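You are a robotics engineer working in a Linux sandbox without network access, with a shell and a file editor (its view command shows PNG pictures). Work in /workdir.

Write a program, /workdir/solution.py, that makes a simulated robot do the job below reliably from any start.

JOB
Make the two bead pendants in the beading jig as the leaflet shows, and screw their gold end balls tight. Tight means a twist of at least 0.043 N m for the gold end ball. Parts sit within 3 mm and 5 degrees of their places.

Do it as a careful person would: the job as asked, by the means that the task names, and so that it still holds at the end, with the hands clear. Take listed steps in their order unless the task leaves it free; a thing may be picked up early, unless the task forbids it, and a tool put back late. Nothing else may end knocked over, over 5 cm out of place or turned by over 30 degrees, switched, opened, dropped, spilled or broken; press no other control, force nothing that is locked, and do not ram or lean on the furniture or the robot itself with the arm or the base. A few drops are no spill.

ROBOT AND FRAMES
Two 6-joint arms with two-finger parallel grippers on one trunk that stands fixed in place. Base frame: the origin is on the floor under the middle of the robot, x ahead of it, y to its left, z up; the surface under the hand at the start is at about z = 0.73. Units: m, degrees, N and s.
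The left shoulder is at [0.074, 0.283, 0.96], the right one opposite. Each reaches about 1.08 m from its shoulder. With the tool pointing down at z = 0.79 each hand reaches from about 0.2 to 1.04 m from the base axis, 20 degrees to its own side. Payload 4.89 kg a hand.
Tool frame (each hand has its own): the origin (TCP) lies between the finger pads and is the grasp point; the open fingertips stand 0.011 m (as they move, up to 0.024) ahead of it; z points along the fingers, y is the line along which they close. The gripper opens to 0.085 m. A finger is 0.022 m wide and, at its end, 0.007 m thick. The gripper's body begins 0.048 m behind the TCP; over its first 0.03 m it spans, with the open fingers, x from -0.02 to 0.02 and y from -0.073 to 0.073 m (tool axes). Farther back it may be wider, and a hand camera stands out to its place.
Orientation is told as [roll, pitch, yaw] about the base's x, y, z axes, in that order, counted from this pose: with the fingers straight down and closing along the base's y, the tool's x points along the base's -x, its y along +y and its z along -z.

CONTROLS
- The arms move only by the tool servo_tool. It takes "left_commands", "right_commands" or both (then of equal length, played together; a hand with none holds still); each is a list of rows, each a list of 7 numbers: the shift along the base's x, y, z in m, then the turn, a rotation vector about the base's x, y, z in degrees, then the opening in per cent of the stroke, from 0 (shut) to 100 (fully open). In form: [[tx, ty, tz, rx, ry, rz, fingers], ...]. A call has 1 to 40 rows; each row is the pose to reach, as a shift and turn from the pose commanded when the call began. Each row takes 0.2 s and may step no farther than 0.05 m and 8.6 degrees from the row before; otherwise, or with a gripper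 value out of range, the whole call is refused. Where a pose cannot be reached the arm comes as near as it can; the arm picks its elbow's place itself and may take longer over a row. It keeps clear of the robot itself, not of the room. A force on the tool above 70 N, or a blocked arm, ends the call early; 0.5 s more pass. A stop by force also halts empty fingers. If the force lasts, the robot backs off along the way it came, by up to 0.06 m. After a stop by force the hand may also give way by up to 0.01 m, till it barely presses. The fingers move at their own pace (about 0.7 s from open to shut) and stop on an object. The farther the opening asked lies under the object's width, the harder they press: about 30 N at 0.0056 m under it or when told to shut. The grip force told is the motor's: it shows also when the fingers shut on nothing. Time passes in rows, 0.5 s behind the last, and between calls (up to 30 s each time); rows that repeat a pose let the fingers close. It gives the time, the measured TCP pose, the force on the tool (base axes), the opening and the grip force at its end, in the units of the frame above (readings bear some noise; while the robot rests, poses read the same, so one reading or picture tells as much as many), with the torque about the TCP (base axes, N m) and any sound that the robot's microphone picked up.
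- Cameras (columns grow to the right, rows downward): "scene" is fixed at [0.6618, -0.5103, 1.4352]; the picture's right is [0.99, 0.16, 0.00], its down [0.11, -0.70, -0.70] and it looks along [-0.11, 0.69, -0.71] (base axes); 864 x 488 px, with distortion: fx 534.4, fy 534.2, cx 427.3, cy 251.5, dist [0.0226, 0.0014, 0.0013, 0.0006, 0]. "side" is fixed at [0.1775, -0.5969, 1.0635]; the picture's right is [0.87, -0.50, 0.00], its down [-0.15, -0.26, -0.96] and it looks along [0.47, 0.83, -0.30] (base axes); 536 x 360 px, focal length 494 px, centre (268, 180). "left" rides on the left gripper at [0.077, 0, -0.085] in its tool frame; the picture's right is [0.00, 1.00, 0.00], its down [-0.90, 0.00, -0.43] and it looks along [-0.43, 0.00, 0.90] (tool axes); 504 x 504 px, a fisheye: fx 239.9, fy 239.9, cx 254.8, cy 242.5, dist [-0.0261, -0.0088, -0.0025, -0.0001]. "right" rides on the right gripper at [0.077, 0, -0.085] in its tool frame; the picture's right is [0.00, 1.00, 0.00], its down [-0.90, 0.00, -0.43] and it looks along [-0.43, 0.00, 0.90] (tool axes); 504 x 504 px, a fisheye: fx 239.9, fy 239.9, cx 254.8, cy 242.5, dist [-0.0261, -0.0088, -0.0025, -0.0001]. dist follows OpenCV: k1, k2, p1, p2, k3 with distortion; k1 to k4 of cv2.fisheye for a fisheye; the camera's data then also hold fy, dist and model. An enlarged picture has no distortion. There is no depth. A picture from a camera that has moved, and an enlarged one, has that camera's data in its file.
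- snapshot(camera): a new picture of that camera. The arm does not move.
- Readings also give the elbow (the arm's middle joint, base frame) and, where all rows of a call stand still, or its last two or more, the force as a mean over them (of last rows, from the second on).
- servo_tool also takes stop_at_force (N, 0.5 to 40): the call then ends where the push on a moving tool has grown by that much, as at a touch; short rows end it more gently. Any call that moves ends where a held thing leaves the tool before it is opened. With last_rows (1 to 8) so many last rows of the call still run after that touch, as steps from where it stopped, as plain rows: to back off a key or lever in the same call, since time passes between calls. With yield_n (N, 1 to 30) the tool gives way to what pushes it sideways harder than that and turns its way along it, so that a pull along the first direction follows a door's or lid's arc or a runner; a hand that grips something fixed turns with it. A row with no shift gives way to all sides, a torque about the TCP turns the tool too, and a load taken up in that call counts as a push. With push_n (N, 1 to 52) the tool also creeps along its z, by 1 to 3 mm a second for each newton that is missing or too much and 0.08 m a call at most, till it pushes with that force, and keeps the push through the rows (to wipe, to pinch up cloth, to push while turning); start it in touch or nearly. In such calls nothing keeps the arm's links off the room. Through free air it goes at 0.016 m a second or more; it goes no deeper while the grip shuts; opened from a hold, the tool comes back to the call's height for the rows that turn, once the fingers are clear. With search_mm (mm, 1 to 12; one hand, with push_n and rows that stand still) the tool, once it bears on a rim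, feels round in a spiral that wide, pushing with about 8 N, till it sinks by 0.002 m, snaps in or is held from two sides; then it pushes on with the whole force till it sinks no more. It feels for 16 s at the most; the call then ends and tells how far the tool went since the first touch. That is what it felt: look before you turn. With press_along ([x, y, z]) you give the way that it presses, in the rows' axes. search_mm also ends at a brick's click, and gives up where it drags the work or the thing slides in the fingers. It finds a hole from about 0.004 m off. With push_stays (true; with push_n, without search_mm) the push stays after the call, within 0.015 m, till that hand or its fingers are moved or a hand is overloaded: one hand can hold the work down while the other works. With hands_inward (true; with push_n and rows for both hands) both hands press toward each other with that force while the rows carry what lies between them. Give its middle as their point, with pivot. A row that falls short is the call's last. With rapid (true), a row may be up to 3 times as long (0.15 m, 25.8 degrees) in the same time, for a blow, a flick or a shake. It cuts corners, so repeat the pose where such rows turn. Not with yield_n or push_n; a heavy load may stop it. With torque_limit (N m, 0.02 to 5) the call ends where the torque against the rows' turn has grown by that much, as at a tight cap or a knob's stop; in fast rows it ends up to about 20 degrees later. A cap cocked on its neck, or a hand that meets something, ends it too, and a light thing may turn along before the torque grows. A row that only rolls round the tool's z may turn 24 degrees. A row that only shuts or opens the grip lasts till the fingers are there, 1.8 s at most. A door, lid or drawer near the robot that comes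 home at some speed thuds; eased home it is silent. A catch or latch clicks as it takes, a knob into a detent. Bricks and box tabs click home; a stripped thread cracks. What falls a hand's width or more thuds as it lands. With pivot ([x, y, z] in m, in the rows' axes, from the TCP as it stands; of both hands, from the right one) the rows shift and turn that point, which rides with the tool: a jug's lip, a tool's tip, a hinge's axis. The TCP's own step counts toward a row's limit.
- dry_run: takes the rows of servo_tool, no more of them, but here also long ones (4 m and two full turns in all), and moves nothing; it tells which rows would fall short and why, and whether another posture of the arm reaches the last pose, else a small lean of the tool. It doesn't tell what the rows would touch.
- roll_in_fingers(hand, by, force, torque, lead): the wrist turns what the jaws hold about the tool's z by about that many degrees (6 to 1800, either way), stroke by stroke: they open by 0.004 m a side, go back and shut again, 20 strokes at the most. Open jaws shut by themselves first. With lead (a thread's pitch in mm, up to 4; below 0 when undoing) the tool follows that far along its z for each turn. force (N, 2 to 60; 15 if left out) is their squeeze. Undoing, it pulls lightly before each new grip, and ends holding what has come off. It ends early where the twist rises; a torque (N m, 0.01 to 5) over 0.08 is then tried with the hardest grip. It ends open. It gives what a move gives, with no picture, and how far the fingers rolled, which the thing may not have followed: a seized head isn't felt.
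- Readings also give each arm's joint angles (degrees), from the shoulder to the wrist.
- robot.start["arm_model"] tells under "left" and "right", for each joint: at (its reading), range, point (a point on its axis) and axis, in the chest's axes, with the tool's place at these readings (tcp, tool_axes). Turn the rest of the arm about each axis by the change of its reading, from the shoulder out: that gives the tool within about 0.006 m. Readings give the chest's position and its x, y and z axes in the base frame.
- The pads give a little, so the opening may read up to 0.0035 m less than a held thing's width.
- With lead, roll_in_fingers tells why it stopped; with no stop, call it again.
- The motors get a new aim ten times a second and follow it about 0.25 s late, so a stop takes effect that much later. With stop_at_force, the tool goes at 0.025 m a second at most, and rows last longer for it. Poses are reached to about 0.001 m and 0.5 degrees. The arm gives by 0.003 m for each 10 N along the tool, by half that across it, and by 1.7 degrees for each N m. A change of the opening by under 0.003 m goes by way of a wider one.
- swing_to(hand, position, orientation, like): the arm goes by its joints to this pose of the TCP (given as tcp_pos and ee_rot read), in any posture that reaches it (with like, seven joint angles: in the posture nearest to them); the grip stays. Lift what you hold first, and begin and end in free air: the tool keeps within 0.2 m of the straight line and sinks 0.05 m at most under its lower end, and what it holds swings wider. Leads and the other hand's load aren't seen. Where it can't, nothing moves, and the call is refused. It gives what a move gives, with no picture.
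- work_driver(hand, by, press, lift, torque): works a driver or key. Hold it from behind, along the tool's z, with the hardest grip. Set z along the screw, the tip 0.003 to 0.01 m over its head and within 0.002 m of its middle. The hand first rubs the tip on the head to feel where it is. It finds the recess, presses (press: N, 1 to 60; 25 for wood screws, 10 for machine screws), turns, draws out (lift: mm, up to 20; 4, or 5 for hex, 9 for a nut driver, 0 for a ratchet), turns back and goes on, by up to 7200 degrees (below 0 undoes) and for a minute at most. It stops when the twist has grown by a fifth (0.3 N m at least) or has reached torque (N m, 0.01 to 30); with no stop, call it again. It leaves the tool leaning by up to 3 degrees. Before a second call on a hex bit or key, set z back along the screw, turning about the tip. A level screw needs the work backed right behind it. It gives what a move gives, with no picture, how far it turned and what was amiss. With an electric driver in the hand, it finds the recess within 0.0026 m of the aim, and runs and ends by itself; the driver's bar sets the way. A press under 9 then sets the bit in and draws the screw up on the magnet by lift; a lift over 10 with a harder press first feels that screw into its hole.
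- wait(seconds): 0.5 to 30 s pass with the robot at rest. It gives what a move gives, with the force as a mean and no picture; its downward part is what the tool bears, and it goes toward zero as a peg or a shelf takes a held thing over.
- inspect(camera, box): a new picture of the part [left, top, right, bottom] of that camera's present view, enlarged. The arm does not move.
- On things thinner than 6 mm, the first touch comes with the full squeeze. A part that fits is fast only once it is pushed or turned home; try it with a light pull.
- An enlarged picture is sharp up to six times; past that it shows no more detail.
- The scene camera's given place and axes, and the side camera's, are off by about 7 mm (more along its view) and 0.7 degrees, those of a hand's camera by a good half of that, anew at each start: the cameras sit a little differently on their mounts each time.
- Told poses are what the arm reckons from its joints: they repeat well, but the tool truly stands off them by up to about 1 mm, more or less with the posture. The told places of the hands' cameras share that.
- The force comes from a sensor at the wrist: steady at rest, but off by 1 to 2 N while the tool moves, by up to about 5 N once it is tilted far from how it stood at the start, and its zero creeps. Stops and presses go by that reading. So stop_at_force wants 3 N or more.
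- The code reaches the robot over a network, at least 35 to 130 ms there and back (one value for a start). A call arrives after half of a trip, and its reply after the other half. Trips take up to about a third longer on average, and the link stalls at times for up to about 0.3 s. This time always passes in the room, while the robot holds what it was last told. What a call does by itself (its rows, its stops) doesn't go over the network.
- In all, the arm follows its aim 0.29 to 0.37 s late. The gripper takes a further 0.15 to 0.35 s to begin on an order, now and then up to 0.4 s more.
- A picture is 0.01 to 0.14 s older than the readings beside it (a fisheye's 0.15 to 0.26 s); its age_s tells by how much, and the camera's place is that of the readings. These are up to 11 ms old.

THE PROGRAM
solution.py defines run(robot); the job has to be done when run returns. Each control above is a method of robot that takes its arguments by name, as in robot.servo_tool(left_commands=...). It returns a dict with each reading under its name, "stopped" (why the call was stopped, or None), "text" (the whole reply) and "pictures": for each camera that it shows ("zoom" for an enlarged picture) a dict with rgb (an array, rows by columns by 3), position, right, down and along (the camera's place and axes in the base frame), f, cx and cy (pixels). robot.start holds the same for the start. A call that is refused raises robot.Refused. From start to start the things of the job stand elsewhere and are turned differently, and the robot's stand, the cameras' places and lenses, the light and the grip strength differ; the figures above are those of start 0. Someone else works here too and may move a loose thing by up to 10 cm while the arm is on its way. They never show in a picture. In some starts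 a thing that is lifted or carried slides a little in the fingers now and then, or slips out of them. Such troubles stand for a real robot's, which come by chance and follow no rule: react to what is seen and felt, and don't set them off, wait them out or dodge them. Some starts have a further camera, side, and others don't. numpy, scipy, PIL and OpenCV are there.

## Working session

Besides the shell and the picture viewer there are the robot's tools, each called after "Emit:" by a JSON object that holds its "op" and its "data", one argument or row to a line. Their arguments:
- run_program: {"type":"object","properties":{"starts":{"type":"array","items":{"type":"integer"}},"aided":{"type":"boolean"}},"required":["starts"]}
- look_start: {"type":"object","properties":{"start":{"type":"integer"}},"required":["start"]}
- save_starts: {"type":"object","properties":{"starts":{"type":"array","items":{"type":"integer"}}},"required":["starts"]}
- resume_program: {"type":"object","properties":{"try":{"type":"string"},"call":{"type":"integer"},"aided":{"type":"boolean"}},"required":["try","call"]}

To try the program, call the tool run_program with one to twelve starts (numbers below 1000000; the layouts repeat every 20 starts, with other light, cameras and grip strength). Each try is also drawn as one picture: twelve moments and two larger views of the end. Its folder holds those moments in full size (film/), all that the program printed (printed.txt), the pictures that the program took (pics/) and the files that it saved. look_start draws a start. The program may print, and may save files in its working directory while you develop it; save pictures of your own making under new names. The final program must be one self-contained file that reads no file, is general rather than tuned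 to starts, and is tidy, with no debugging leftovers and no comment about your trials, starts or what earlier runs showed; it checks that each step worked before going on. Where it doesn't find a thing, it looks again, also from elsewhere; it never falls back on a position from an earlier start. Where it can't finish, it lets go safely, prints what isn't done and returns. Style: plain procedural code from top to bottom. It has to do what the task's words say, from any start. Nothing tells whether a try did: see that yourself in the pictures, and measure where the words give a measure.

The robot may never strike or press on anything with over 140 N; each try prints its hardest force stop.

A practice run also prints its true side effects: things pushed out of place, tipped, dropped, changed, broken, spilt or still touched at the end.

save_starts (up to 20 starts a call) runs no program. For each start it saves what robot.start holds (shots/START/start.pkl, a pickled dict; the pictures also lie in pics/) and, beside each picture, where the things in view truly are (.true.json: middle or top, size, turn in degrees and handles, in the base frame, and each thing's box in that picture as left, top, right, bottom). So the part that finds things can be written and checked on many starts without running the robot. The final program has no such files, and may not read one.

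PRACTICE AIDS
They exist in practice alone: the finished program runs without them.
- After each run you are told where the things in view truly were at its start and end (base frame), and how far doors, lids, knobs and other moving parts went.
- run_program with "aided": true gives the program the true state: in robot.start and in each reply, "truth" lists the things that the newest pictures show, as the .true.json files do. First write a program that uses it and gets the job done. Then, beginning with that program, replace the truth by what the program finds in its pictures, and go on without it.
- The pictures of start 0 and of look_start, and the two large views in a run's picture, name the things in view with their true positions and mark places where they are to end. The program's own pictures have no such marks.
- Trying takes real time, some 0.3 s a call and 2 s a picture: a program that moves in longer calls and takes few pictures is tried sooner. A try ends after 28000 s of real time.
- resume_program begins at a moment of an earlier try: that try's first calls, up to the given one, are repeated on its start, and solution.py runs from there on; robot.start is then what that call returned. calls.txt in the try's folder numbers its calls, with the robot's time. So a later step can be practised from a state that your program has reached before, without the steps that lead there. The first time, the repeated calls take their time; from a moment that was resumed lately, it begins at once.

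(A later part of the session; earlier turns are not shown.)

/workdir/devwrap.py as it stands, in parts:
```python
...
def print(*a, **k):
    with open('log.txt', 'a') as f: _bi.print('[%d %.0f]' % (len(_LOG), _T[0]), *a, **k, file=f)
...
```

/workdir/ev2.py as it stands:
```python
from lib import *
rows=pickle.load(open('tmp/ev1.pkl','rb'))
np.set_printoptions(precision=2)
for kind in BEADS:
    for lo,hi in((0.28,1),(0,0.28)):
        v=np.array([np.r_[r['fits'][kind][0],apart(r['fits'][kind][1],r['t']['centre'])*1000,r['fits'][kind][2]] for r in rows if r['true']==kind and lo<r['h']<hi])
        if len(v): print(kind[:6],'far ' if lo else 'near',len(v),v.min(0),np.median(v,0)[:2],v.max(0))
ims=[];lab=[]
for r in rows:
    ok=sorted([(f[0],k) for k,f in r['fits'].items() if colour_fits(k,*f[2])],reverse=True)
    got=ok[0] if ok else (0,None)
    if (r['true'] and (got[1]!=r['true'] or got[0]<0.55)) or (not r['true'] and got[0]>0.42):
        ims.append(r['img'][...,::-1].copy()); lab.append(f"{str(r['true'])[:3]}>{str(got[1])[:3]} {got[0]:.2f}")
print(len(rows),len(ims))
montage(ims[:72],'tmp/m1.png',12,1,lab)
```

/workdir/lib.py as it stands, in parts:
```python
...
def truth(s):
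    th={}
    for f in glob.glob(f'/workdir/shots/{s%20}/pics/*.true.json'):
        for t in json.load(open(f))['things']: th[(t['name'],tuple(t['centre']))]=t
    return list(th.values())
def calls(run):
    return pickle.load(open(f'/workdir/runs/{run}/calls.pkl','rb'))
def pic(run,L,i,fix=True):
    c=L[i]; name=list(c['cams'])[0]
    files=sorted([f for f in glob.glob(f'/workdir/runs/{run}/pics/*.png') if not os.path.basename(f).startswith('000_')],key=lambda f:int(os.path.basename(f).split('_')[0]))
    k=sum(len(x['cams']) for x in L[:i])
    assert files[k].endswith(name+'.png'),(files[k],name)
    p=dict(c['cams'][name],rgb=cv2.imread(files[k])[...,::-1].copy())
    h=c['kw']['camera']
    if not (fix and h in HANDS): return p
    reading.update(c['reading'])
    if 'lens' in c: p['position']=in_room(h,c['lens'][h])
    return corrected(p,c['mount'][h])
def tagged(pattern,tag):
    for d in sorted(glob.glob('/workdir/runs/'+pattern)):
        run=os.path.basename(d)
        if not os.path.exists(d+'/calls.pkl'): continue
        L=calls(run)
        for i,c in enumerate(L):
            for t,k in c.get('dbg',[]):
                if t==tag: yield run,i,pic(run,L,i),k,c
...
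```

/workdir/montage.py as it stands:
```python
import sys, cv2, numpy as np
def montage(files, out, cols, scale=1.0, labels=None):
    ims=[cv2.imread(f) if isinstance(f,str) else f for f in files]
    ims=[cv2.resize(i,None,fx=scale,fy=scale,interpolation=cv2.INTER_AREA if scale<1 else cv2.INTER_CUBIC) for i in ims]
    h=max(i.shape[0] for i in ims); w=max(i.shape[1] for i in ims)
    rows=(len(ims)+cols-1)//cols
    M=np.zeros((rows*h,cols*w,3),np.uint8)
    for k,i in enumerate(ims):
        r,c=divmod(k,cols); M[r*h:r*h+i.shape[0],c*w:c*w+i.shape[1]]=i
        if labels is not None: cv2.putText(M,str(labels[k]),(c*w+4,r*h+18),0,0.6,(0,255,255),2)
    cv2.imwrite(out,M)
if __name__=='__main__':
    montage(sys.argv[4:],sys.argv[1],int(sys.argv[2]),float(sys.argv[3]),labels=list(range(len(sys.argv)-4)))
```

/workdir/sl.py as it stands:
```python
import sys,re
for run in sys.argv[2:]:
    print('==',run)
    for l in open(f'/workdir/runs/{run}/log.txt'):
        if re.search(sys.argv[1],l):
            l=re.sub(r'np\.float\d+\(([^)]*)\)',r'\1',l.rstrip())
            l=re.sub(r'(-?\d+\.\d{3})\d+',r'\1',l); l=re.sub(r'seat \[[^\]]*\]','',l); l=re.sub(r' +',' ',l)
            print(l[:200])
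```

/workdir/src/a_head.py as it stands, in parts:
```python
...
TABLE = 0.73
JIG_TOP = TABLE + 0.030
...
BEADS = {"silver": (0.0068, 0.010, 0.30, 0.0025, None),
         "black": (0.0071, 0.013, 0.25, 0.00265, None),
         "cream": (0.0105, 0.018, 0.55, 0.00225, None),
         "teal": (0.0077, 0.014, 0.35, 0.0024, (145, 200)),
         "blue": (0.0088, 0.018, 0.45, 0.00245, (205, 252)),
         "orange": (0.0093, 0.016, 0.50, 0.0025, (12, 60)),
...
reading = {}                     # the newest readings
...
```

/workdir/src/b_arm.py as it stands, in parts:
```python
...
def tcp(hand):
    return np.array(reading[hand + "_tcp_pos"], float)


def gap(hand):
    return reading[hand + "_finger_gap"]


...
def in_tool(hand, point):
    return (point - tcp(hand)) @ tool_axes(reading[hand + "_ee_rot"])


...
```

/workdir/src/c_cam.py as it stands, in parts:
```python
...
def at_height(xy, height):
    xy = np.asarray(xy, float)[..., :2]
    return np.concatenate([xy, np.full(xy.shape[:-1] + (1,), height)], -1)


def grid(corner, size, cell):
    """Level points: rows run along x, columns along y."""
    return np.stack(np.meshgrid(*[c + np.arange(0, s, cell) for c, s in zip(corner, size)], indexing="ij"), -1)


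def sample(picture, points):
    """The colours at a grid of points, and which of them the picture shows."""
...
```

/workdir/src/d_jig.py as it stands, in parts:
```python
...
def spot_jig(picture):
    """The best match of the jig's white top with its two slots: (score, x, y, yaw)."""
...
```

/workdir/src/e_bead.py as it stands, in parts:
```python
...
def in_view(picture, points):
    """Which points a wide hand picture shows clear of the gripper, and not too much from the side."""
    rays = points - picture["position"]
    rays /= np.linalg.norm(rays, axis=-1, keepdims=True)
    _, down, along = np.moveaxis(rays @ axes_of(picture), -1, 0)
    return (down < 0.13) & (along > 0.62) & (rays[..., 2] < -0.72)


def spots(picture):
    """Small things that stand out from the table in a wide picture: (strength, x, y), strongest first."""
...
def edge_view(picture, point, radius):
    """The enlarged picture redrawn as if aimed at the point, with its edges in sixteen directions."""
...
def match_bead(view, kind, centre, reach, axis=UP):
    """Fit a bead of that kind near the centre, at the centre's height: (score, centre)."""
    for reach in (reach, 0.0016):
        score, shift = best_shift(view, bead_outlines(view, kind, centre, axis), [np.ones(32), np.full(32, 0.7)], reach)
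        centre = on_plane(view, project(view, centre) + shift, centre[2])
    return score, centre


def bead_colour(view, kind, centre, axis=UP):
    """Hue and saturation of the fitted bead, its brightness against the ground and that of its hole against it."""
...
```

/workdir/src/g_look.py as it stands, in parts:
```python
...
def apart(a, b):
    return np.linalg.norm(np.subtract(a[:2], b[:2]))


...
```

Emit:
{"op": "run_program", "data": {
  "starts": [20,21,22,23,24,25],
  "aided": true
}}

```text
start 20: the program ran to its end; ended at 275 s after 192 calls; force stops 0; side effects: none; picture: runs/014_start20/film.png
truly, at the start (base frame, m): pendant bar middle [0.568, 0.293, 0.783], turned -68.0 degrees; silver spacer bead middle [0.476, -0.187, 0.735], turned -58.0 degrees; teal barrel bead middle [0.503, 0.104, 0.737], turned -83.0 degrees; cream round bead middle [0.685, -0.174, 0.739], turned -122.0 degrees; teal barrel bead middle [0.741, -0.01, 0.737], turned 67.0 degrees; silver spacer bead middle [0.525, -0.137, 0.735], turned -70.0 degrees; pendant bar middle [0.586, 0.248, 0.783], turned -68.0 degrees; black drum bead middle [0.549, -0.068, 0.736], turned -148.0 degrees; orange round bead middle [0.707, 0.177, 0.738], turned -69.0 degrees; red melon bead middle [0.66, 0.317, 0.739], turned 92.0 degrees; blue barrel bead middle [0.67, -0.044, 0.739], turned 106.0 degrees; gold end ball middle [0.549, 0.119, 0.737], turned -76.0 degrees; gold end ball middle [0.453, -0.105, 0.737], turned 60.0 degrees; findings block middle [0.577, 0.27, 0.741], turned -68.0 degrees; bead pattern card middle [0.785, 0.435, 0.856], turned -92.0 degrees; purple barrel bead middle [0.543, 0.168, 0.737], turned -90.0 degrees
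truly, at the end (base frame, m): pendant bar middle [0.638, 0.06, 0.79], turned -90.0 degrees; silver spacer bead middle [0.476, -0.187, 0.735], turned -58.0 degrees; teal barrel bead middle [0.638, 0.132, 0.78], turned -82.0 degrees; cream round bead middle [0.685, -0.174, 0.739], turned -122.0 degrees; teal barrel bead middle [0.741, -0.01, 0.737], turned 67.0 degrees; silver spacer bead middle [0.638, 0.132, 0.768], turned -69.0 degrees; pendant bar middle [0.638, 0.132, 0.79], turned -90.0 degrees; black drum bead middle [0.637, 0.061, 0.769], turned -148.0 degrees; orange round bead middle [0.638, 0.06, 0.784], turned -68.0 degrees; red melon bead middle [0.66, 0.317, 0.739], turned 92.0 degrees; blue barrel bead middle [0.67, -0.044, 0.739], turned 106.0 degrees; gold end ball middle [0.549, 0.119, 0.737], turned -76.0 degrees; gold end ball middle [0.453, -0.105, 0.737], turned 60.0 degrees; brass thumb nut middle [0.543, -0.463, 0.738], turned -90.0 degrees; findings block middle [0.577, 0.27, 0.741], turned -68.0 degrees; copper sheet middle [0.568, -0.283, 0.747], turned -90.0 degrees

start 21: the program ran to its end; ended at 597 s after 463 calls; force stops 0; side effects: none; picture: runs/014_start21/film.png
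truly, at the start (base frame, m): pendant bar middle [0.684, 0.339, 0.783], turned -103.0 degrees; silver spacer bead middle [0.555, 0.05, 0.735], turned 33.0 degrees; teal barrel bead middle [0.631, 0.219, 0.737], turned 61.0 degrees; cream round bead middle [0.538, -0.03, 0.739], turned -143.0 degrees; teal barrel bead middle [0.403, 0.234, 0.737], turned -13.0 degrees; silver spacer bead middle [0.506, 0.059, 0.735], turned -74.0 degrees; pendant bar middle [0.673, 0.292, 0.783], turned -103.0 degrees; black drum bead middle [0.567, -0.179, 0.736], turned -130.0 degrees; orange round bead middle [0.513, 0.016, 0.738], turned 10.0 degrees; red melon bead middle [0.479, -0.038, 0.739], turned -165.0 degrees; blue barrel bead middle [0.639, -0.158, 0.739], turned -127.0 degrees; gold end ball middle [0.614, -0.037, 0.737], turned -92.0 degrees; gold end ball middle [0.592, 0.153, 0.737], turned -88.0 degrees; green round bead middle [0.613, -0.099, 0.738], turned -90.0 degrees; findings block middle [0.678, 0.315, 0.741], turned -103.0 degrees; bead pattern card middle [0.838, 0.482, 0.856], turned -99.0 degrees
truly, at the end (base frame, m): pendant bar middle [0.638, 0.133, 0.79], turned -94.0 degrees; silver spacer bead middle [0.638, 0.133, 0.824], turned 29.0 degrees; teal barrel bead middle [0.638, 0.133, 0.812], turned 87.0 degrees; cream round bead middle [0.638, 0.133, 0.796], turned -147.0 degrees; teal barrel bead middle [0.638, 0.133, 0.78], turned -22.0 degrees; silver spacer bead middle [0.638, 0.133, 0.768], turned -88.0 degrees; pendant bar middle [0.638, 0.061, 0.79], turned -94.0 degrees; black drum bead middle [0.638, 0.061, 0.769], turned -133.0 degrees; orange round bead middle [0.638, 0.061, 0.784], turned 6.0 degrees; red melon bead middle [0.638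, 0.061, 0.801], turned -162.0 degrees; blue barrel bead middle [0.638, 0.061, 0.82], turned -132.0 degrees; gold end ball middle [0.638, 0.061, 0.837], turned -87.0 degrees; gold end ball middle [0.638, 0.133, 0.837], turned -91.0 degrees; brass thumb nut middle [0.543, -0.463, 0.738], turned -90.0 degrees; copper sheet middle [0.568, -0.283, 0.747], turned -90.0 degrees; purple barrel bead middle [0.543, 0.168, 0.737], turned -90.0 degrees

start 22: the program ran to its end; ended at 303 s after 221 calls; force stops 0; side effects: none; picture: runs/014_start22/film.png
truly, at the start (base frame, m): pendant bar middle [0.776, 0.302, 0.783], turned -82.0 degrees; silver spacer bead middle [0.489, -0.085, 0.735], turned -52.0 degrees; teal barrel bead middle [0.72, 0.38, 0.737], turned 96.0 degrees; cream round bead middle [0.636, -0.044, 0.739], turned 50.0 degrees; teal barrel bead middle [0.633, 0.347, 0.737], turned 31.0 degrees; silver spacer bead middle [0.576, 0.014, 0.735], turned -19.0 degrees; pendant bar middle [0.783, 0.255, 0.783], turned -82.0 degrees; black drum bead middle [0.651, 0.247, 0.736], turned 138.0 degrees; orange round bead middle [0.821, 0.139, 0.738], turned -120.0 degrees; red melon bead middle [0.704, 0.267, 0.739], turned -91.0 degrees; blue barrel bead middle [0.752, -0.021, 0.739], turned -138.0 degrees; gold end ball middle [0.806, 0.058, 0.737], turned -77.0 degrees; gold end ball middle [0.632, 0.107, 0.737], turned -93.0 degrees; green round bead middle [0.713, -0.099, 0.738], turned -90.0 degrees; copper sheet middle [0.668, -0.283, 0.747], turned -90.0 degrees; plate rest middle [0.718, -0.283, 0.738], turned -90.0 degrees
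truly, at the end (base frame, m): pendant bar middle [0.738, 0.133, 0.79], turned -90.0 degrees; silver spacer bead middle [0.489, -0.085, 0.735], turned -52.0 degrees; teal barrel bead middle [0.705, 0.3, 0.737], turned 103.0 degrees; cream round bead middle [0.738, 0.133, 0.796], turned 50.0 degrees; teal barrel bead middle [0.738, 0.133, 0.78], turned 31.0 degrees; silver spacer bead middle [0.738, 0.132, 0.768], turned -24.0 degrees; pendant bar middle [0.738, 0.06, 0.79], turned -89.0 degrees; black drum bead middle [0.737, 0.06, 0.769], turned 138.0 degrees; orange round bead middle [0.737, 0.06, 0.784], turned -111.0 degrees; red melon bead middle [0.704, 0.267, 0.739], turned -91.0 degrees; blue barrel bead middle [0.752, -0.021, 0.739], turned -138.0 degrees; gold end ball middle [0.806, 0.058, 0.737], turned -77.0 degrees; gold end ball middle [0.632, 0.107, 0.737], turned -93.0 degrees; brass thumb nut middle [0.643, -0.463, 0.738], turned -90.0 degrees; copper sheet middle [0.668, -0.283, 0.747], turned -90.0 degrees; purple barrel bead middle [0.643, 0.168, 0.737], turned -90.0 degrees

start 23: the program ran to its end; ended at 348 s after 378 calls; force stops 0; side effects: none; picture: runs/014_start23/film.png
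truly, at the start (base frame, m): pendant bar middle [0.558, 0.267, 0.783], turned -55.0 degrees; silver spacer bead middle [0.572, 0.093, 0.735], turned -90.0 degrees; teal barrel bead middle [0.737, 0.329, 0.737], turned -88.0 degrees; cream round bead middle [0.726, 0.188, 0.739], turned 136.0 degrees; teal barrel bead middle [0.58, 0.015, 0.737], turned -141.0 degrees; silver spacer bead middle [0.531, -0.046, 0.735], turned -142.0 degrees; pendant bar middle [0.585, 0.228, 0.783], turned -55.0 degrees; black drum bead middle [0.547, -0.105, 0.736], turned -28.0 degrees; orange round bead middle [0.481, 0.239, 0.738], turned -25.0 degrees; red melon bead middle [0.719, 0.113, 0.739], turned -22.0 degrees; blue barrel bead middle [0.439, -0.067, 0.739], turned 159.0 degrees; gold end ball middle [0.511, 0.045, 0.737], turned 112.0 degrees; gold end ball middle [0.691, -0.011, 0.737], turned -127.0 degrees; bead pattern card middle [0.809, 0.474, 0.856], turned -74.0 degrees; findings block middle [0.571, 0.247, 0.741], turned -55.0 degrees; green round bead middle [0.613, -0.099, 0.738], turned -90.0 degrees
truly, at the end (base frame, m): pendant bar middle [0.638, 0.133, 0.79], turned -90.0 degrees; silver spacer bead middle [0.638, 0.132, 0.768], turned -116.0 degrees; teal barrel bead middle [0.638, 0.133, 0.78], turned -64.0 degrees; cream round bead middle [0.638, 0.133, 0.796], turned 136.0 degrees; teal barrel bead middle [0.58, 0.015, 0.737], turned -141.0 degrees; silver spacer bead middle [0.531, -0.046, 0.735], turned -142.0 degrees; pendant bar middle [0.638, 0.061, 0.79], turned -89.0 degrees; black drum bead middle [0.637, 0.061, 0.769], turned -27.0 degrees; orange round bead middle [0.638, 0.061, 0.784], turned -25.0 degrees; red melon bead middle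 [0.638, 0.061, 0.801], turned -22.0 degrees; blue barrel bead middle [0.439, -0.067, 0.739], turned 159.0 degrees; gold end ball middle [0.511, 0.045, 0.737], turned 112.0 degrees; gold end ball middle [0.691, -0.011, 0.737], turned -127.0 degrees; brass thumb nut middle [0.543, -0.463, 0.738], turned -90.0 degrees; findings block middle [0.571, 0.247, 0.741], turned -55.0 degrees; copper sheet middle [0.568, -0.283, 0.747], turned -90.0 degrees

start 24: the program ran to its end; ended at 566 s after 373 calls; force stops 0; side effects: none; picture: runs/014_start24/film.png
truly, at the start (base frame, m): pendant bar middle [0.686, 0.28, 0.783], turned -104.0 degrees; silver spacer bead middle [0.691, -0.133, 0.735], turned 105.0 degrees; teal barrel bead middle [0.509, 0.262, 0.737], turned -111.0 degrees; cream round bead middle [0.727, 0.008, 0.739], turned -117.0 degrees; teal barrel bead middle [0.633, 0.39, 0.737], turned -64.0 degrees; silver spacer bead middle [0.713, 0.059, 0.735], turned 8.0 degrees; pendant bar middle [0.674, 0.233, 0.783], turned -104.0 degrees; black drum bead middle [0.585, -0.173, 0.736], turned 162.0 degrees; orange round bead middle [0.449, 0.208, 0.738], turned -2.0 degrees; red melon bead middle [0.707, 0.173, 0.739], turned -91.0 degrees; blue barrel bead middle [0.547, 0.208, 0.739], turned 16.0 degrees; gold end ball middle [0.522, 0.339, 0.737], turned 110.0 degrees; gold end ball middle [0.675, -0.03, 0.737], turned -131.0 degrees; findings block middle [0.68, 0.257, 0.741], turned -104.0 degrees; bead pattern card middle [0.791, 0.482, 0.856], turned -86.0 degrees; green round bead middle [0.613, -0.099, 0.738], turned -90.0 degrees
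truly, at the end (base frame, m): pendant bar middle [0.638, 0.133, 0.79], turned -94.0 degrees; silver spacer bead middle [0.638, 0.133, 0.824], turned 106.0 degrees; teal barrel bead middle [0.638, 0.133, 0.812], turned -117.0 degrees; cream round bead middle [0.638, 0.133, 0.796], turned -117.0 degrees; teal barrel bead middle [0.638, 0.133, 0.78], turned -71.0 degrees; silver spacer bead middle [0.638, 0.133, 0.768], turned 5.0 degrees; pendant bar middle [0.638, 0.061, 0.79], turned -94.0 degrees; black drum bead middle [0.638, 0.061, 0.769], turned 107.0 degrees; orange round bead middle [0.638, 0.061, 0.784], turned -54.0 degrees; red melon bead middle [0.638, 0.06, 0.801], turned -132.0 degrees; blue barrel bead middle [0.638, 0.06, 0.82], turned -74.0 degrees; gold end ball middle [0.638, 0.061, 0.837], turned 113.0 degrees; gold end ball middle [0.638, 0.133, 0.837], turned -135.0 degrees; brass thumb nut middle [0.543, -0.463, 0.738], turned -90.0 degrees; copper sheet middle [0.568, -0.283, 0.747], turned -90.0 degrees; purple barrel bead middle [0.543, 0.168, 0.737], turned -90.0 degrees

start 25: the program ran to its end; ended at 626 s after 415 calls; force stops 0; side effects: none; picture: runs/014_start25/film.png
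truly, at the start (base frame, m): pendant bar middle [0.573, 0.404, 0.783], turned -98.0 degrees; silver spacer bead middle [0.68, 0.045, 0.735], turned 80.0 degrees; teal barrel bead middle [0.687, 0.417, 0.737], turned -41.0 degrees; cream round bead middle [0.736, 0.191, 0.739], turned -19.0 degrees; teal barrel bead middle [0.463, 0.417, 0.737], turned -141.0 degrees; silver spacer bead middle [0.757, -0.038, 0.735], turned -1.0 degrees; pendant bar middle [0.566, 0.356, 0.783], turned -98.0 degrees; black drum bead middle [0.656, -0.038, 0.736], turned -60.0 degrees; orange round bead middle [0.5, 0.139, 0.738], turned -41.0 degrees; red melon bead middle [0.462, 0.301, 0.739], turned 19.0 degrees; blue barrel bead middle [0.722, 0.063, 0.739], turned -23.0 degrees; gold end ball middle [0.559, 0.137, 0.737], turned -156.0 degrees; gold end ball middle [0.462, 0.168, 0.737], turned -101.0 degrees; green round bead middle [0.613, 0.001, 0.738], turned -90.0 degrees; bead pattern card middle [0.727, 0.569, 0.856], turned -87.0 degrees; findings block middle [0.569, 0.38, 0.741], turned -98.0 degrees
truly, at the end (base frame, m): pendant bar middle [0.638, 0.232, 0.79], turned -94.0 degrees; silver spacer bead middle [0.639, 0.232, 0.768], turned 50.0 degrees; teal barrel bead middle [0.639, 0.232, 0.812], turned -43.0 degrees; cream round bead middle [0.639, 0.232, 0.796], turned -22.0 degrees; teal barrel bead middle [0.638, 0.232, 0.78], turned -169.0 degrees; silver spacer bead middle [0.639, 0.232, 0.824], turned -3.0 degrees; pendant bar middle [0.638, 0.16, 0.79], turned -94.0 degrees; black drum bead middle [0.638, 0.161, 0.769], turned -64.0 degrees; orange round bead middle [0.639, 0.161, 0.784], turned -43.0 degrees; red melon bead middle [0.639, 0.161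, 0.801], turned 17.0 degrees; blue barrel bead middle [0.639, 0.161, 0.82], turned -25.0 degrees; gold end ball middle [0.638, 0.16, 0.837], turned -156.0 degrees; gold end ball middle [0.638, 0.232, 0.837], turned -99.0 degrees; findings block middle [0.569, 0.38, 0.741], turned -98.0 degrees; brass thumb nut middle [0.543, -0.363, 0.738], turned -90.0 degrees; purple barrel bead middle [0.543, 0.268, 0.737], turned -90.0 degrees
```

```bash
cd /workdir && for s in 20 22 23; do python3 sl.py '.' 014_start$s | grep -v ' \* ' | tail -14 | cut -c1-260; done; python3 sl.py 'stroke|more|ball touch|GONE' 014_start21 014_start24 014_start25 | cut -c1-120 | grep -v 'stroke [1-5] '
```

```text
[126 157] bead stop [ 0.433 -0.404 -0.500] [-0.1, 0.5, 1.3] 0.016
[129 160] threaded 0.559 [ 0.223 -0.596 0. ] (166.379, 0.460, 0.566, 0.902)
[129 160] STEP ('right', 'orange')
[131 162] yaw 0.0 room 0.021
[133 167] low look [0.227 0.203 0. ] 0.931
[137 171] in hand orange 0.67 [ 0.001 0.200 -0.000] gap 0.017 TRUE orange [-0.2 -0.9 18.3] tilt 0 yaw -69.0
[140 175] in hand orange 0.58 [ 0.001 0.200 -0.000] gap 0.017 TRUE orange [ 0.3 -0.1 18.5] tilt 0 yaw -69.0
[144 183] bead stop [ 0.159 0.089 -0.099] [0.0, 0.3, 1.2] 0.017
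[147 186] threaded 0.573 [0.431 0.408 0. ] (21.176, 0.795, 1.164, 0.901)
[147 186] STEP ('left', 'cream')
[160 209] calibrate right 0.701 [ 0.739 -0.248 -0.056 ] [ 2.444 -0.121 -1.442] [ 1.547 16.494 2.420] 1.199
[172 232] calibrate right 0.729 [ 0.738 -0.249 -0.043] [ 2.722 -0.567 -0.749] [ 2.582 17.555 3.127] 1.209
[190 264] calibrate right 0.743 [ 1.207 -0.178 -33.972] [-13.213 31.554 -6.579] [ 281.751 295.354 -650.303] 1.311
[190 264] Stopped: the beading jig was not found. Not done: cream bead (left), red bead (right), teal bead (left), blue bead (right), silver bead (left), gold end ball (left), gold end ball (right).
[195 258] BLOCKED [0.704 0.266 0.760]
[197 261] yaw -0.024 room 0.034
[199 265] low look [ 0.455 -0.197 0. ] 0.899
[201 268] BLOCKED [0.704 0.266 0.760]
[203 271] yaw -0.024 room 0.034
[205 275] low look [-0.227 -0.000 0. ] 0.901
[207 278] BLOCKED [0.704 0.266 0.760]
[209 280] yaw -0.024 room 0.034
[211 285] low look [-0.453 -0.000 0. ] 0.888
[213 288] BLOCKED [0.703 0.266 0.760]
[215 290] yaw -0.024 room 0.034
[217 295] low look [0.227 0.000 0. ] 0.900
[219 298] BLOCKED [0.703 0.267 0.760]
[219 298] Stopped: the red bead could not be put in place. Not done: red bead (right), teal bead (left), blue bead (right), silver bead (left), gold end ball (left), gold end ball (right).
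[240 252] low look [0.226 0.001 0. ] 0.912
[244 257] in hand cream 0.69 [ 0. -0. 0.] gap 0.021 TRUE cream [ 0.1 -0.1 16.2] tilt 1 yaw 136.0
[247 261] in hand cream 0.65 [0. 0. 0.] gap 0.021 TRUE cream [ 0.7 0.2 15.9] tilt 1 yaw 136.0
[251 268] bead stop [-0.117 -0.299 -0.100] [-0.7, -0.2, 1.4] 0.021
[254 271] threaded 0.430 [-0.217 0.399 0. ] (44.385, 0.242, 1.221, 0.832)
[254 271] STEP ('right', 'red')
[256 273] yaw 0.0 room 0.010
[258 277] low look [-0.225 -0.001 0. ] 0.911
[262 282] in hand red 0.67 [-0.501 0.005 -0.000] gap 0.021 TRUE red me [ 0.1 -0.5 16. ] tilt 1 yaw -22.0
[265 286] in hand red 0.56 [-0.501 0.005 -0.000] gap 0.021 TRUE red me [ 0.5 0.4 15.9] tilt 1 yaw -22.0
[269 293] bead stop [-0.034 -0.294 -0.199 ] [-0.7, -0.5, 1.5] 0.021
[272 296] threaded 0.597 [-0.218 0.598 0. ] (2.626, 0.666, 0.856, 0.876)
[272 296] STEP ('left', 'teal')
[376 340] Stopped: no teal bead was found. Not done: teal bead (left), blue bead (right), silver bead (left), gold end ball (left), gold end ball (right).
== 014_start21
[346 372] ball touch [-0.013 -0.254 -1.000] [1.0, 0.0, 0.7] 169.539 [-0.332 -0.403 0. ]
[348 380] stroke 0 0.86 [-0.05, -0.19, 0.02] [0.638 0.134 0.858] [0.5, -0.8, -0.1] 0.012
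[378 446] stroke 6 5.95 [0.03, -0.02, 0.0] [0.638 0.134 0.855] [-0.6, 0.1, -0.2] 0.013
[389 460] more -0.003 [0.4, -0.2, 155.3] [-0.3, -0.6, 0.3]
[393 464] more 0.177 [0.5, -0.2, 149.4] [-0.6, -0.7, 0.1]
[408 486] ball touch [-0.193 0.049 -0.793] [0.4, -0.2, 0.8] 175.514 [-0.417 -0.199 0.000]
[410 495] stroke 0 0.86 [-0.13, -0.07, 0.02] [0.638 0.062 0.859] [0.3, -2.5, 0.2] 0.013
[440 566] stroke 6 6.03 [-0.06, -0.03, 0.01] [0.638 0.062 0.855] [-0.3, 0.0, 0.6] 0.012
[451 580] more 0.06 [0.6, 0.0, 149.2] [-0.2, -0.7, 0.9]
[455 584] more 0.07 [0.6, 0.1, 143.2] [0.1, -0.5, 0.3]
[459 588] more 0.183 [0.6, 0.1, 137.5] [-0.5, -0.7, 0.2]
== 014_start24
[252 332] ball touch [ 0.749 0.160 -1.100] [0.4, 0.1, 0.8] 169.361 [-0.104 0.001 0. ]
[254 340] stroke 0 0.86 [-0.09, 0.02, 0.03] [0.638 0.134 0.859] [0.6, -1.5, 0.0] 0.012
[284 410] stroke 6 5.96 [0.0, 0.0, 0.02] [0.638 0.134 0.855] [-0.2, 0.1, 0.0] 0.013
[295 424] more 0.05 [0.7, -0.1, 155.3] [0.1, -0.7, -0.3]
[299 428] more 0.15 [0.7, 0.0, 149.6] [0.0, -1.2, -0.1]
[314 454] ball touch [-0.081 -0.239 -0.798] [0.3, 0.3, 0.8] 175.011 [-0.092 0.000 0. ]
[316 461] stroke 0 0.86 [0.04, 0.1, 0.0] [0.638 0.061 0.859] [0.7, -0.7, -0.2] 0.012
[346 528] stroke 6 6.03 [-0.03, 0.09, 0.04] [0.639 0.061 0.855 ] [0.5, -0.2, -0.2] 0.013
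[357 544] more 0.02 [0.3, 0.0, 149.9] [0.2, -0.5, -0.3]
[361 548] more 0.01 [0.3, 0.0, 143.9] [0.2, 0.0, 0.4]
[365 552] more 0.073 [0.3, 0.0, 137.7] [0.0, -0.1, -0.2]
[369 557] more 0.093 [0.4, 0.0, 131.8] [0.5, 0.0, 0.2]
== 014_start25
[302 396] ball touch [ 0.178 -0.455 -1.000] [-0.1, -0.1, 0.4] 160.424 [ 0.379 -0.001 0.000]
[304 405] stroke 0 0.86 [-0.01, 0.03, 0.02] [0.637 0.231 0.858] [-0.1, 0.2, 0.2] 0.012
[334 475] stroke 6 6.02 [-0.08, 0.03, -0.01] [0.637 0.231 0.855 ] [0.4, 0.7, -0.1] 0.013
[345 490] more 0.063 [-0.1, -0.3, 154.8] [0.5, -0.1, 0.3]
[349 494] more 0.08 [-0.1, -0.3, 148.9] [-0.2, 0.4, -0.1]
[364 519] ball touch [-0.393 0.043 -0.798] [0.3, 0.2, 0.7] 167.299 [ 0.509 -0.201 -0.000]
[366 526] stroke 0 0.86 [0.01, 0.19, 0.01] [0.637 0.160 0.858] [-0.1, -0.8, -0.1] 0.013
[396 596] stroke 6 6.03 [-0.04, 0.13, 0.02] [0.637 0.160 0.854] [0.3, 0.0, 0.0] 0.013
[407 612] more 0.073 [0.1, 0.0, 158.9] [1.4, 0.9, 0.1]
[411 616] more 0.08 [0.0, 0.1, 153.0] [0.2, 0.4, 0.0]
```

```bash
cd /workdir && python3 sl.py 'NOT THERE|FAILED|BLOCKED|EMPTY|SLID|LOST|MISSED|TRUTH|calibrate|bar stop' 014_start2{0,1,2,3,4,5} | cut -c1-200
```

```text
== 014_start20
[13 18] calibrate left 0.954 [0.638 0.097 0.161] [ 0.042 -0.057 -0.331] [-3.479 0.701 -3.330] 0.274
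[58 57] bar stop [ 0.065 -0.311 -0.100] [-0.5, 1.0, 1.1]
[72 77] bar stop [ 0.127 0.184 -0.199] [0.4, 0.8, 0.9]
[160 209] calibrate right 0.701 [ 0.739 -0.248 -0.056 ] [ 2.444 -0.121 -1.442] [ 1.547 16.494 2.420] 1.199
[172 232] calibrate right 0.729 [ 0.738 -0.249 -0.043] [ 2.722 -0.567 -0.749] [ 2.582 17.555 3.127] 1.209
[190 264] calibrate right 0.743 [ 1.207 -0.178 -33.972] [-13.213 31.554 -6.579] [ 281.751 295.354 -650.303] 1.311
== 014_start21
[13 18] calibrate left 0.896 [0.637 0.096 0.052] [0.053 0.273 0.026] [ 1.688 2.081 -6.866] 0.314
[85 68] calibrate right 0.920 [0.637 0.096 0.020] [-0.185 0.310 -0.014] [-1.503 -5.142 3.676] 0.223
[154 110] bar stop [ 0.306 -0.152 -0.300] [0.3, 0.0, 0.5]
[168 130] bar stop [ 0.521 -0.051 -0.199] [-0.2, -0.4, 0.1]
== 014_start22
[13 19] calibrate left 0.864 [ 0.737 0.096 -0.062] [ 0.213 -0.355 -0.109] [ 0.673 -0.990 -2.884] 0.145
[60 57] bar stop [0.104 0.412 0.101] [0.5, -0.3, 1.3]
[72 73] SLID bar None
[86 96] bar stop [-0.111 0.013 -0.098] [0.7, 0.9, 0.9]
[129 160] LOW LOOK FAILED False None
[189 248] BLOCKED [0.703 0.267 0.760]
[195 258] BLOCKED [0.704 0.266 0.760]
[201 268] BLOCKED [0.704 0.266 0.760]
[207 278] BLOCKED [0.704 0.266 0.760]
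[213 288] BLOCKED [0.703 0.266 0.760]
[219 298] BLOCKED [0.703 0.267 0.760]
== 014_start23
[13 19] calibrate left 0.957 [ 0.638 0.096 -0.007] [0.482 0.172 0.271 ] [-2.045 1.288 -0.020] 0.211
[81 71] calibrate right 0.941 [ 0.637 0.095 -0.154] [-0.223 -0.151 0.212] [ 3.535 2.816 -9.297] 0.134
[147 114] bar stop [0.175 0.001 0.100] [-0.3, -0.5, 0.9]
[161 134] bar stop [-0.002 -0.099 -0.002] [0.1, 0.0, 0.7]
== 014_start24
[13 19] calibrate left 0.947 [0.638 0.096 0.015] [ 0.162 -0.204 -0.221] [-0.792 5.961 -6.422] 0.131
[60 57] bar stop [ 0.361 -0.239 -0.100] [0.5, 0.1, 1.0]
[74 76] bar stop [ 0.238 -0.139 -0.100] [-0.3, 0.0, 1.4]
== 014_start25
[13 22] calibrate left 0.937 [0.637 0.195 0.033] [ 0.001 -0.177 0.003] [-1.720 -1.581 2.524] 0.061
[60 60] bar stop [ 0.288 0.045 14.800] [-0.1, -0.2, 0.2]
[65 65] bar stop [-0.011 0.445 14.800] [0.8, 0.3, 0.8]
[70 70] bar stop [-0.111 -0.253 14.800] [0.6, 0.1, 1.0]
[75 76] bar stop [-0.107 0.165 13.900] [0.0, 0.3, 0.9]
[80 81] bar stop [-0.359 -0.273 14.300] [0.4, 0.2, 1.1]
[85 88] bar stop [-0.135 0.179 -0.199] [0.5, -0.3, 0.6]
[99 107] bar stop [ 0.039 -0.055 13.998] [-0.2, -0.1, 0.5]
[104 112] bar stop [-0.159 -0.155 14.699] [0.3, -0.6, 0.9]
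[109 117] bar stop [ 0.268 0.446 14.699] [0.2, -0.3, 0.8]
[114 122] bar stop [-0.258 0.511 12.699] [0.6, -0.2, 0.2]
[119 127] bar stop [ 0.437 0.003 14.7 ] [0.2, 0.6, 0.9]
[124 134] bar stop [-0.373 0.122 -0.100] [0.5, 0.2, 0.7]
```

```bash
cd /workdir && python3 sl.py 'name_bar|in hand bar' 014_start25 014_start22 | cut -c1-170 | awk 'NR<8 || NR>11' | head -30; grep -h ' \* ' runs/014*/log.txt | sed 's/.*\] //' | cut -c1-60 | sed 's/row [0-9]*/row/' | sort | uniq -c; grep -ih 'sound\|crack\|thud\|click' runs/01[234]*/log.txt | head; python3 sl.py 'in hand' 014_start2{0,1,2,3,4,5} | grep -v 'tilt [012] '| cut -c1-150
```

```text
== 014_start25
[16 29] name_bar [0.567, 0.354] 0.849 [0.565 0.354 0.756 ] 0.979 [ 0.569 0.378 -8.5 ]
[17 29] name_bar [0.573, 0.400] 0.880 [0.572 0.402 0.756 ] 0.977 [ 0.569 0.378 -8. ]
[51 47] name_bar [0.572 0.402] 0.869 [0.571 0.402 0.756 ] 0.953 [ 0.568 0.379 -8. ]
[55 53] in hand bar 0.91 [0. 0. 0.] gap 0.003 TRUE pendan [-1.2 0.2 30. ] tilt 0 yaw -98.0
[58 58] in hand bar 0.61 [ 0.000 0.2 -0.000] gap 0.003 TRUE pendan [-0.9 0.5 30.1] tilt 0 yaw -116.0
[63 63] in hand bar 0.63 [ 0.000 0.2 -0.000] gap 0.003 TRUE pendan [-1. 0.2 29.7] tilt 0 yaw -116.0
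[90 93] name_bar [0.565 0.354] 0.890 [0.565 0.355 0.756 ] 0.971 [ 0.568 0.379 -8. ]
[94 99] in hand bar 0.9 [ 0.455 -0.201 0.001] gap 0.003 TRUE pendan [-0.3 0.7 29.8] tilt 0 yaw -98.0
[97 104] in hand bar 0.64 [0.228 0.199 0.001] gap 0.003 TRUE pendan [-0.9 0.4 30.1] tilt 0 yaw -111.0
[102 109] in hand bar 0.65 [ 0.228 -0.200 0.000] gap 0.003 TRUE pendan [-0.3 0.6 29.3] tilt 0 yaw -110.0
[107 114] in hand bar 0.62 [-0. 0. -0.] gap 0.003 TRUE pendan [-0.2 0.5 29.6] tilt 0 yaw -109.0
[112 119] in hand bar 0.62 [ 0.228 -0.000 0. ] gap 0.003 TRUE pendan [-0.6 0.8 29.6] tilt 0 yaw -102.0
[117 125] in hand bar 0.65 [ 0.458 0.197 -0.000] gap 0.003 TRUE pendan [-0.6 0.9 29.7] tilt 0 yaw -113.0
[122 130] in hand bar 0.59 [ 0.457 -0.001 0. ] gap 0.003 TRUE pendan [-0.9 0.1 29.5] tilt 0 yaw -92.0
== 014_start22
[16 27] name_bar [0.780, 0.253] 0.911 [0.782 0.254 0.756 ] 0.959 [0.779 0.278 8. ]
[17 27] name_bar [0.774, 0.299] 0.922 [0.775 0.301 0.756 ] 0.959 [0.779 0.278 8. ]
[51 43] name_bar [0.775 0.301] 0.915 [0.775 0.301 0.756 ] 0.950 [0.779 0.278 8.5 ]
[55 48] in hand bar 0.9 [-0. -0. -0.] gap 0.003 TRUE pendan [-0.3 0.3 30.2] tilt 0 yaw -82.0
[58 53] in hand bar 0.52 [ 0. 0. -0.] gap 0.003 TRUE pendan [-0.6 0.4 30.6] tilt 0 yaw -90.0
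[65 62] name_bar [0.782 0.254] 0.906 [0.782 0.254 0.756 ] 0.965 [0.779 0.278 8. ]
[69 68] in hand bar 0.9 [-0.457 -0.199 -0.001] gap 0.003 TRUE pendan [-0.2 -0.4 30. ] tilt 0 yaw -82.0
[72 73] in hand bar 0.25 [ 5.178 -6.114 -0.018] gap 0.003 TRUE pendan [ 0.2 -0.2 50.1] tilt 0 yaw -89.0
[77 81] name_bar [0.782 0.254] 0.910 [0.781 0.253 0.756 ] 0.937 [0.778 0.277 7.5 ]
[81 87] in hand bar 0.9 [-0.229 0.000 0.000] gap 0.003 TRUE pendan [-0.8 0.1 30. ] tilt 0 yaw -81.0
[84 92] in hand bar 0.59 [-0.457 0.001 -0.000] gap 0.003 TRUE pendan [-0.8 0.2 29.6] tilt 0 yaw -89.0
     12 stopped in row (left hand): the force on the tool changed
     65 stopped in row (left hand): the force on the tool changed 
      6 stopped in row (left hand): the torque grew by the amount
== 014_start20
== 014_start21
== 014_start22
== 014_start23
== 014_start24
== 014_start25
```

```bash
cd /workdir && cat > t.py <<'EOF'
from lib import *
run='014_start23'; tgt=np.array([0.58,0.015])
ims=[];lab=[]
for r,i,p,k,c in tagged(run,'survey'):
    S=spots(p); near=[(n,round(s[0],2),round(apart(s[1:],tgt)*1000,1)) for n,s in enumerate(S) if apart(s[1:],tgt)<0.025]
    print(i,c['kw'],p['position'],near,in_view(p,at_height(tgt,0.738)))
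for r,i,p,k,c in tagged(run,'bead'):
    if apart(k['xy'],tgt)<0.025:
        v=edge_view(p,at_height(k['xy'],TABLE+0.008),0.036)
        s,cc=match_bead(v,'teal',at_height(k['xy'],TABLE+0.007),0.016)
        print(i,k['xy'],k['part'] and k['part']['kind'],s,cc,np.round(bead_colour(v,'teal',cc),2))
        ims.append(cv2.resize(v['rgb'].astype(np.uint8)[...,::-1],(240,240))); lab.append(str(i))
montage(ims,'tmp/m1.png',6,1,lab)
EOF
python3 t.py
```

```text
14 {'camera': 'left'} [0.5917 0.2539 1.0441] [(2, 0.69, np.float64(3.4))] True
28 {'camera': 'left'} [ 0.5925 -0.0468  1.0438] [(3, 0.7, np.float64(1.0))] True
40 {'camera': 'left'} [ 0.452  -0.0461  1.0443] [(2, 0.7, np.float64(3.6))] True
45 {'camera': 'left'} [0.452  0.2546 1.0436] [(1, 0.69, np.float64(4.5))] True
48 {'camera': 'left'} [0.5222 0.3642 1.0441] [] False
57 {'camera': 'left'} [0.362  0.2943 1.0442] [] False
61 {'camera': 'left'} [0.362  0.0435 1.0445] [] False
82 {'camera': 'right'} [ 0.359  -0.2     1.0539] [(1, 0.7, np.float64(4.9))] False
93 {'camera': 'right'} [ 0.5588 -0.2001  1.0538] [(3, 0.7, np.float64(4.0))] True
120 {'camera': 'left'} [0.6223 0.0931 1.0439] [(4, 0.69, np.float64(1.2))] True
273 {'camera': 'left'} [0.592  0.2536 1.0438] [(1, 0.7, np.float64(3.1))] True
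279 {'camera': 'left'} [ 0.5919 -0.0462  1.0442] [(3, 0.7, np.float64(2.0))] True
291 {'camera': 'left'} [ 0.4526 -0.0466  1.0441] [(2, 0.7, np.float64(2.2))] True
296 {'camera': 'left'} [0.452  0.2539 1.0439] [(1, 0.68, np.float64(4.0))] True
299 {'camera': 'left'} [0.5225 0.3636 1.0442] [] False
310 {'camera': 'left'} [0.3619 0.2941 1.0437] [] False
316 {'camera': 'left'} [0.3622 0.0437 1.044 ] [] False
322 {'camera': 'right'} [ 0.3585 -0.1997  1.0536] [(1, 0.68, np.float64(5.1))] False
333 {'camera': 'right'} [ 0.5588 -0.1998  1.0537] [(2, 0.71, np.float64(3.7))] True
360 {'camera': 'left'} [0.6226 0.0939 1.0441] [(3, 0.69, np.float64(1.1))] True
19 [np.float64(0.5796711685730785), np.float64(0.018430182271209766)] silver 0.5529397759592438 [0.5793 0.0157 0.737 ] [171.84   0.46   0.6    0.42]
```

```bash
cd /workdir && cat > sv.py <<'EOF'
# slides: change of the held part's true pose in the tool between consecutive in-hand looks
from lib import *
import sys
n=0
for d in sorted(sum([glob.glob('/workdir/runs/'+p) for p in sys.argv[1:]],[])):
    run=os.path.basename(d)
    if not os.path.exists(d+'/calls.pkl'): continue
    L=calls(run); last=None
    for i,c in enumerate(L):
        for t,k in c.get('dbg',[]):
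            if t!='held' or not c['reply'].get('truth'): continue
            reading.update(c['reading']); h=c['kw']['camera']
            T=[t for t in c['reply']['truth'] if k['kind'] in t['name']]
            if not T: print(run,i,k['kind'],'not in view'); continue
            T=min(T,key=lambda t:np.linalg.norm(t['centre']-tcp(h)))
            now=(k['kind'],in_tool(h,np.array(T['centre']))*1000,(T['yaw']-reading[h+'_ee_rot'][2]),T['tilt'],i,tcp(h))
            if last and last[0]==now[0] and last[5][2]<(0.815 if k['kind']=='bar' else 0.76) and i-last[4]<8:
                n+=1
                dy=(now[2]-last[2]+180)%360-180
                if np.linalg.norm(now[1]-last[1])>1.6 or abs(dy)>3 or now[3]>2: print(run,i,now[0],np.round(last[1],1),np.round(now[1],1),'dyaw',round(dy),'tilt',now[3],'gap',gap(h))
            last=now
print(n,'carries')
EOF
python3 sv.py '012*' '013*' '014*'; python3 - <<'EOF'
import sys; sys.path.insert(0,'/workdir')
from lib import *
L=calls('014_start22')
for i in range(66,76):
    c=L[i]; r=c['reply']; print(i,c['name'],len(c['kw'].get('left_commands',[])),r.get('time_s'),r.get('left_tcp_pos'),r.get('left_contact_force'),r.get('left_finger_gap'),r.get('left_grasp_force'),r['stopped'])
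print(L[68]['reply']['truth'][0])
EOF
```

```text
012_start21 67 bar [-1.2  0.1 30.5] [-1.   0.4 30. ] dyaw 30 tilt 0 gap 0.0036
012_start21 157 silver [ 0.4  0.2 20.8] [ 0.6 -0.2 20.9] dyaw -4 tilt 0 gap 0.014
012_start21 199 silver [ 0.3  0.5 20.7] [ 1.   0.3 20.6] dyaw 14 tilt 0 gap 0.0132
012_start25 142 silver [-0.8  0.5 20.9] [-0.2  0.2 19. ] dyaw 0 tilt 0 gap 0.0133
014_start21 271 red [-0.3 -0.4 15.7] [-0.4  0.4 15.7] dyaw 7 tilt 1 gap 0.0216
014_start22 71 bar [-0.2 -0.4 30. ] [ 0.2 -0.2 50.1] dyaw 1 tilt 0 gap 0.0035
014_start23 174 silver [-0.6 -0.3 20.3] [-0.1 -0.4 20.3] dyaw -26 tilt 0 gap 0.0137
014_start25 57 bar [-1.2  0.2 30. ] [-0.9  0.5 30.1] dyaw -26 tilt 0 gap 0.0037
014_start25 96 bar [-0.3  0.7 29.8] [-0.9  0.4 30.1] dyaw -21 tilt 0 gap 0.0037
014_start25 137 silver [-1.5  0.8 20.8] [-1.   0.8 20.5] dyaw -29 tilt 0 gap 0.0139
014_start25 173 teal [-1.1  0.8 18.5] [-1.   0.1 17.5] dyaw -25 tilt 1 gap 0.0161
129 carries
66 servo_tool 10 66.6 [0.783, 0.2543, 0.813] [0.5, 0.4, 0.4] 0.0161 0.2 None
67 servo_tool 1 68.2 [0.7829, 0.2543, 0.813] [0.6, 0.3, 0.4] 0.0035 19.2 None
68 inspect 0 None None None None None None
69 servo_tool 3 69.6 [0.7826, 0.254, 0.8326] [0.3, -0.5, -0.3] 0.0035 20.0 None
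70 servo_tool 13 72.9 [0.738, 0.0602, 0.8411] [0.3, 0.2, -0.5] 0.0035 19.7 None
71 inspect 0 None None None None None None
72 servo_tool 13 76.4 [0.783, 0.254, 0.8426] [1.1, 0.1, 0.0] 0.0035 20.1 None
73 servo_tool 11 78.3 [0.7832, 0.2537, 0.8327] [1.2, 0.2, -0.3] 0.0035 19.6 stopped in row 7 (left hand): the force on the tool changed by as much as was asked; the commanded pose now lies on the row's line, as far along as the tool got
74 servo_tool 1 79.4 [0.7831, 0.2537, 0.8327] [1.1, 0.6, -0.8] 0.0161 0.1 None
75 servo_tool 5 81.2 [0.7828, 0.2539, 0.8808] [0.8, 0.4, -0.3] 0.0161 0.0 None
{'name': 'pendant bar', 'centre': [0.738, 0.133, 0.79], 'size': [0.016, 0.016, 0.09], 'yaw': -90.0, 'tilt': 0, 'foot_top_z': [0.745, 0.835]}
```

```bash
cd /workdir && cat > ev1.py <<'EOF'
from lib import *
import sys
rows=[]; white={}
def jigwhite(run):
    if run not in white:
        L=calls(run); W={}
        J=truth(int(run.split('start')[1]))
        for i,c in enumerate(L):
            if c['name']=='inspect' and not c.get('dbg') and c['kw']['camera'] not in W:
                p=pic(run,L,i,False)
                s=int(run.split('start')[1])%20
                sc=spot_jig(p)
                pts=at_height(grid(np.array(sc[1:3])-[0.008,0.02],(0.016,0.04),0.002),JIG_TOP)
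                W[c['kw']['camera']]=np.median(sample(p,pts)[0].reshape(-1,3),0)
        white[run]=W; print(run,W)
    return white[run]
for pat in sys.argv[1:]:
  for run,i,p,k,c in tagged(pat,'bead'):
    xy=np.array(k['xy'][:2]); point=at_height(xy,TABLE+0.008)
    v=edge_view(p,point,0.036)
    T=[t for t in c['reply'].get('truth') or [] if t['name'][-4:] in('bead','ball') and t['centre'][2]<0.745]+[t for t in truth(int(run.split('start')[1])) if t['name'][:3] in('gre','pur')]
    t=min(T,key=lambda t:apart(t['centre'],xy),default=None); true=t['name'].split()[0] if t and apart(t['centre'],xy)<0.019 else None
    fits={}
    for kind in BEADS:
        s,cc=match_bead(v,kind,at_height(xy,TABLE+BEADS[kind][1]/2),0.016)
        fits[kind]=(s,cc,bead_colour(v,kind,cc))
    rows.append(dict(run=run,i=i,true=true,t=t,fits=fits,h=p['position'][2]-TABLE,white=jigwhite(run).get(c['kw']['camera']),view={k:(x.astype(np.uint8) if k=='rgb' else x) for k,x in v.items() if k!='edges'}))
pickle.dump(rows,open('tmp/ev1.pkl','wb'))
EOF
time python3 ev1.py '012*' '013*' '014*'; ls -la tmp/ev1.pkl; sed -i "s/ims.append(r\['img'\]\[...,::-1\].copy())/ims.append(cv2.resize(r['view']['rgb'],(160,160),interpolation=cv2.INTER_AREA)[...,::-1].copy())/" ev2.py; python3 ev2.py
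```

```text
012_start20 {'left': array([216., 204., 180.], dtype=float32)}
012_start21 {'left': array([254., 255., 254.], dtype=float32)}
012_start23 {'left': array([198., 196., 176.], dtype=float32), 'right': array([197., 206., 194.], dtype=float32)}
012_start24 {'left': array([255., 254., 224.], dtype=float32)}
012_start25 {'left': array([204.5, 195. , 174. ], dtype=float32)}
013_start20 {'left': array([216., 204., 180.], dtype=float32)}
013_start21 {'left': array([254., 255., 254.], dtype=float32), 'right': array([245., 247., 235.], dtype=float32)}
013_start23 {'left': array([198. , 196. , 175.5], dtype=float32)}
013_start24 {'left': array([254.5, 254. , 224.5], dtype=float32)}
014_start20 {'left': array([215., 203., 179.], dtype=float32), 'right': array([183., 164., 127.], dtype=float32)}
014_start21 {'left': array([254., 255., 254.], dtype=float32), 'right': array([242., 244., 231.], dtype=float32)}
014_start22 {'left': array([255. , 255. , 242.5], dtype=float32)}
014_start23 {'left': array([198., 196., 176.], dtype=float32), 'right': array([203., 212., 198.], dtype=float32)}
014_start24 {'left': array([255. , 254. , 226.5], dtype=float32)}
014_start25 {'left': array([204.5, 195. , 174. ], dtype=float32)}
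-rw-r--r-- 1 agent agent 232288108 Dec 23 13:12 tmp/ev1.pkl
silver far  29 [ 0.67  0.12 32.73  0.05  1.08  0.24] [0.78 0.74] [ 0.88  1.98 70.42  0.24  1.69  0.53]
silver near 84 [ 0.77  0.09 34.8   0.03  1.08  0.12] [0.86 0.79] [ 0.92  1.79 73.13  0.24  1.81  0.5 ]
black far  24 [ 0.51  0.18 24.86  0.02  0.31  0.13] [0.62 0.67] [  0.68   1.83 158.49   0.21   0.47   0.68]
black near 20 [ 0.51  0.15 29.07  0.04  0.35  0.07] [0.61 0.68] [ 0.69  1.48 90.91  0.28  0.47  0.84]
cream far  16 [ 0.88  0.11 39.3   0.    1.25  0.31] [0.95 0.9 ] [ 0.97  1.73 62.63  0.28  1.89  0.51]
cream near 12 [ 0.86  0.09 38.63  0.    1.37  0.27] [0.92 0.62] [ 0.96  1.75 59.83  0.34  1.94  0.4 ]
teal far  30 [  0.54   0.11 162.78   0.46   0.6    0.3 ] [0.76 0.76] [  0.93   4.38 177.17   0.6    1.04   0.49]
teal near 23 [  0.62   0.14 161.     0.47   0.66   0.27] [0.78 0.66] [  0.88   1.59 176.87   0.58   1.05   0.44]
blue far  14 [  0.72   0.12 228.14   0.53   0.69   0.26] [0.8  0.88] [  0.93   1.66 230.25   0.63   1.22   0.55]
blue near 8 [  0.87   0.29 228.3    0.52   0.87   0.24] [0.9  0.58] [  0.94   1.27 229.99   0.65   1.19   0.37]
orange far  16 [ 0.85  0.21 22.09  0.72  1.23  0.3 ] [0.92 1.  ] [ 0.95  1.76 31.03  0.83  1.9   0.46]
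orange near 14 [ 0.89  0.46 21.19  0.71  1.05  0.27] [0.92 0.89] [ 0.97  1.63 32.05  0.83  1.93  0.38]
red far  15 [0.78 0.02 1.24 0.69 1.07 0.04] [0.86 0.99] [0.9  1.41 3.33 0.76 1.69 0.33]
red near 24 [0.82 0.06 1.04 0.6  0.86 0.24] [0.89 0.64] [0.93 1.1  5.68 0.73 1.47 0.34]
gold far  44 [ 0.43  0.08 34.74  0.57  0.87  0.81] [0.93 1.18] [ 0.97  3.92 43.28  0.67  1.51  2.3 ]
gold near 54 [ 0.47  0.16 34.28  0.54  0.95  1.  ] [0.92 1.03] [ 0.97  2.07 42.08  0.69  1.69  1.65]
green far  15 [  0.7    0.27 102.74   0.55   0.83   0.37] [0.74 0.85] [  0.76   1.63 112.94   0.61   1.13   0.49]
purple far  15 [  0.73   0.25 266.49   0.5    0.97   0.36] [0.76 0.69] [  0.79   2.03 284.82   0.56   1.09   0.4 ]
1190 46
real	2m0.792s
user	1m59.899s
sys	0m2.133s
```

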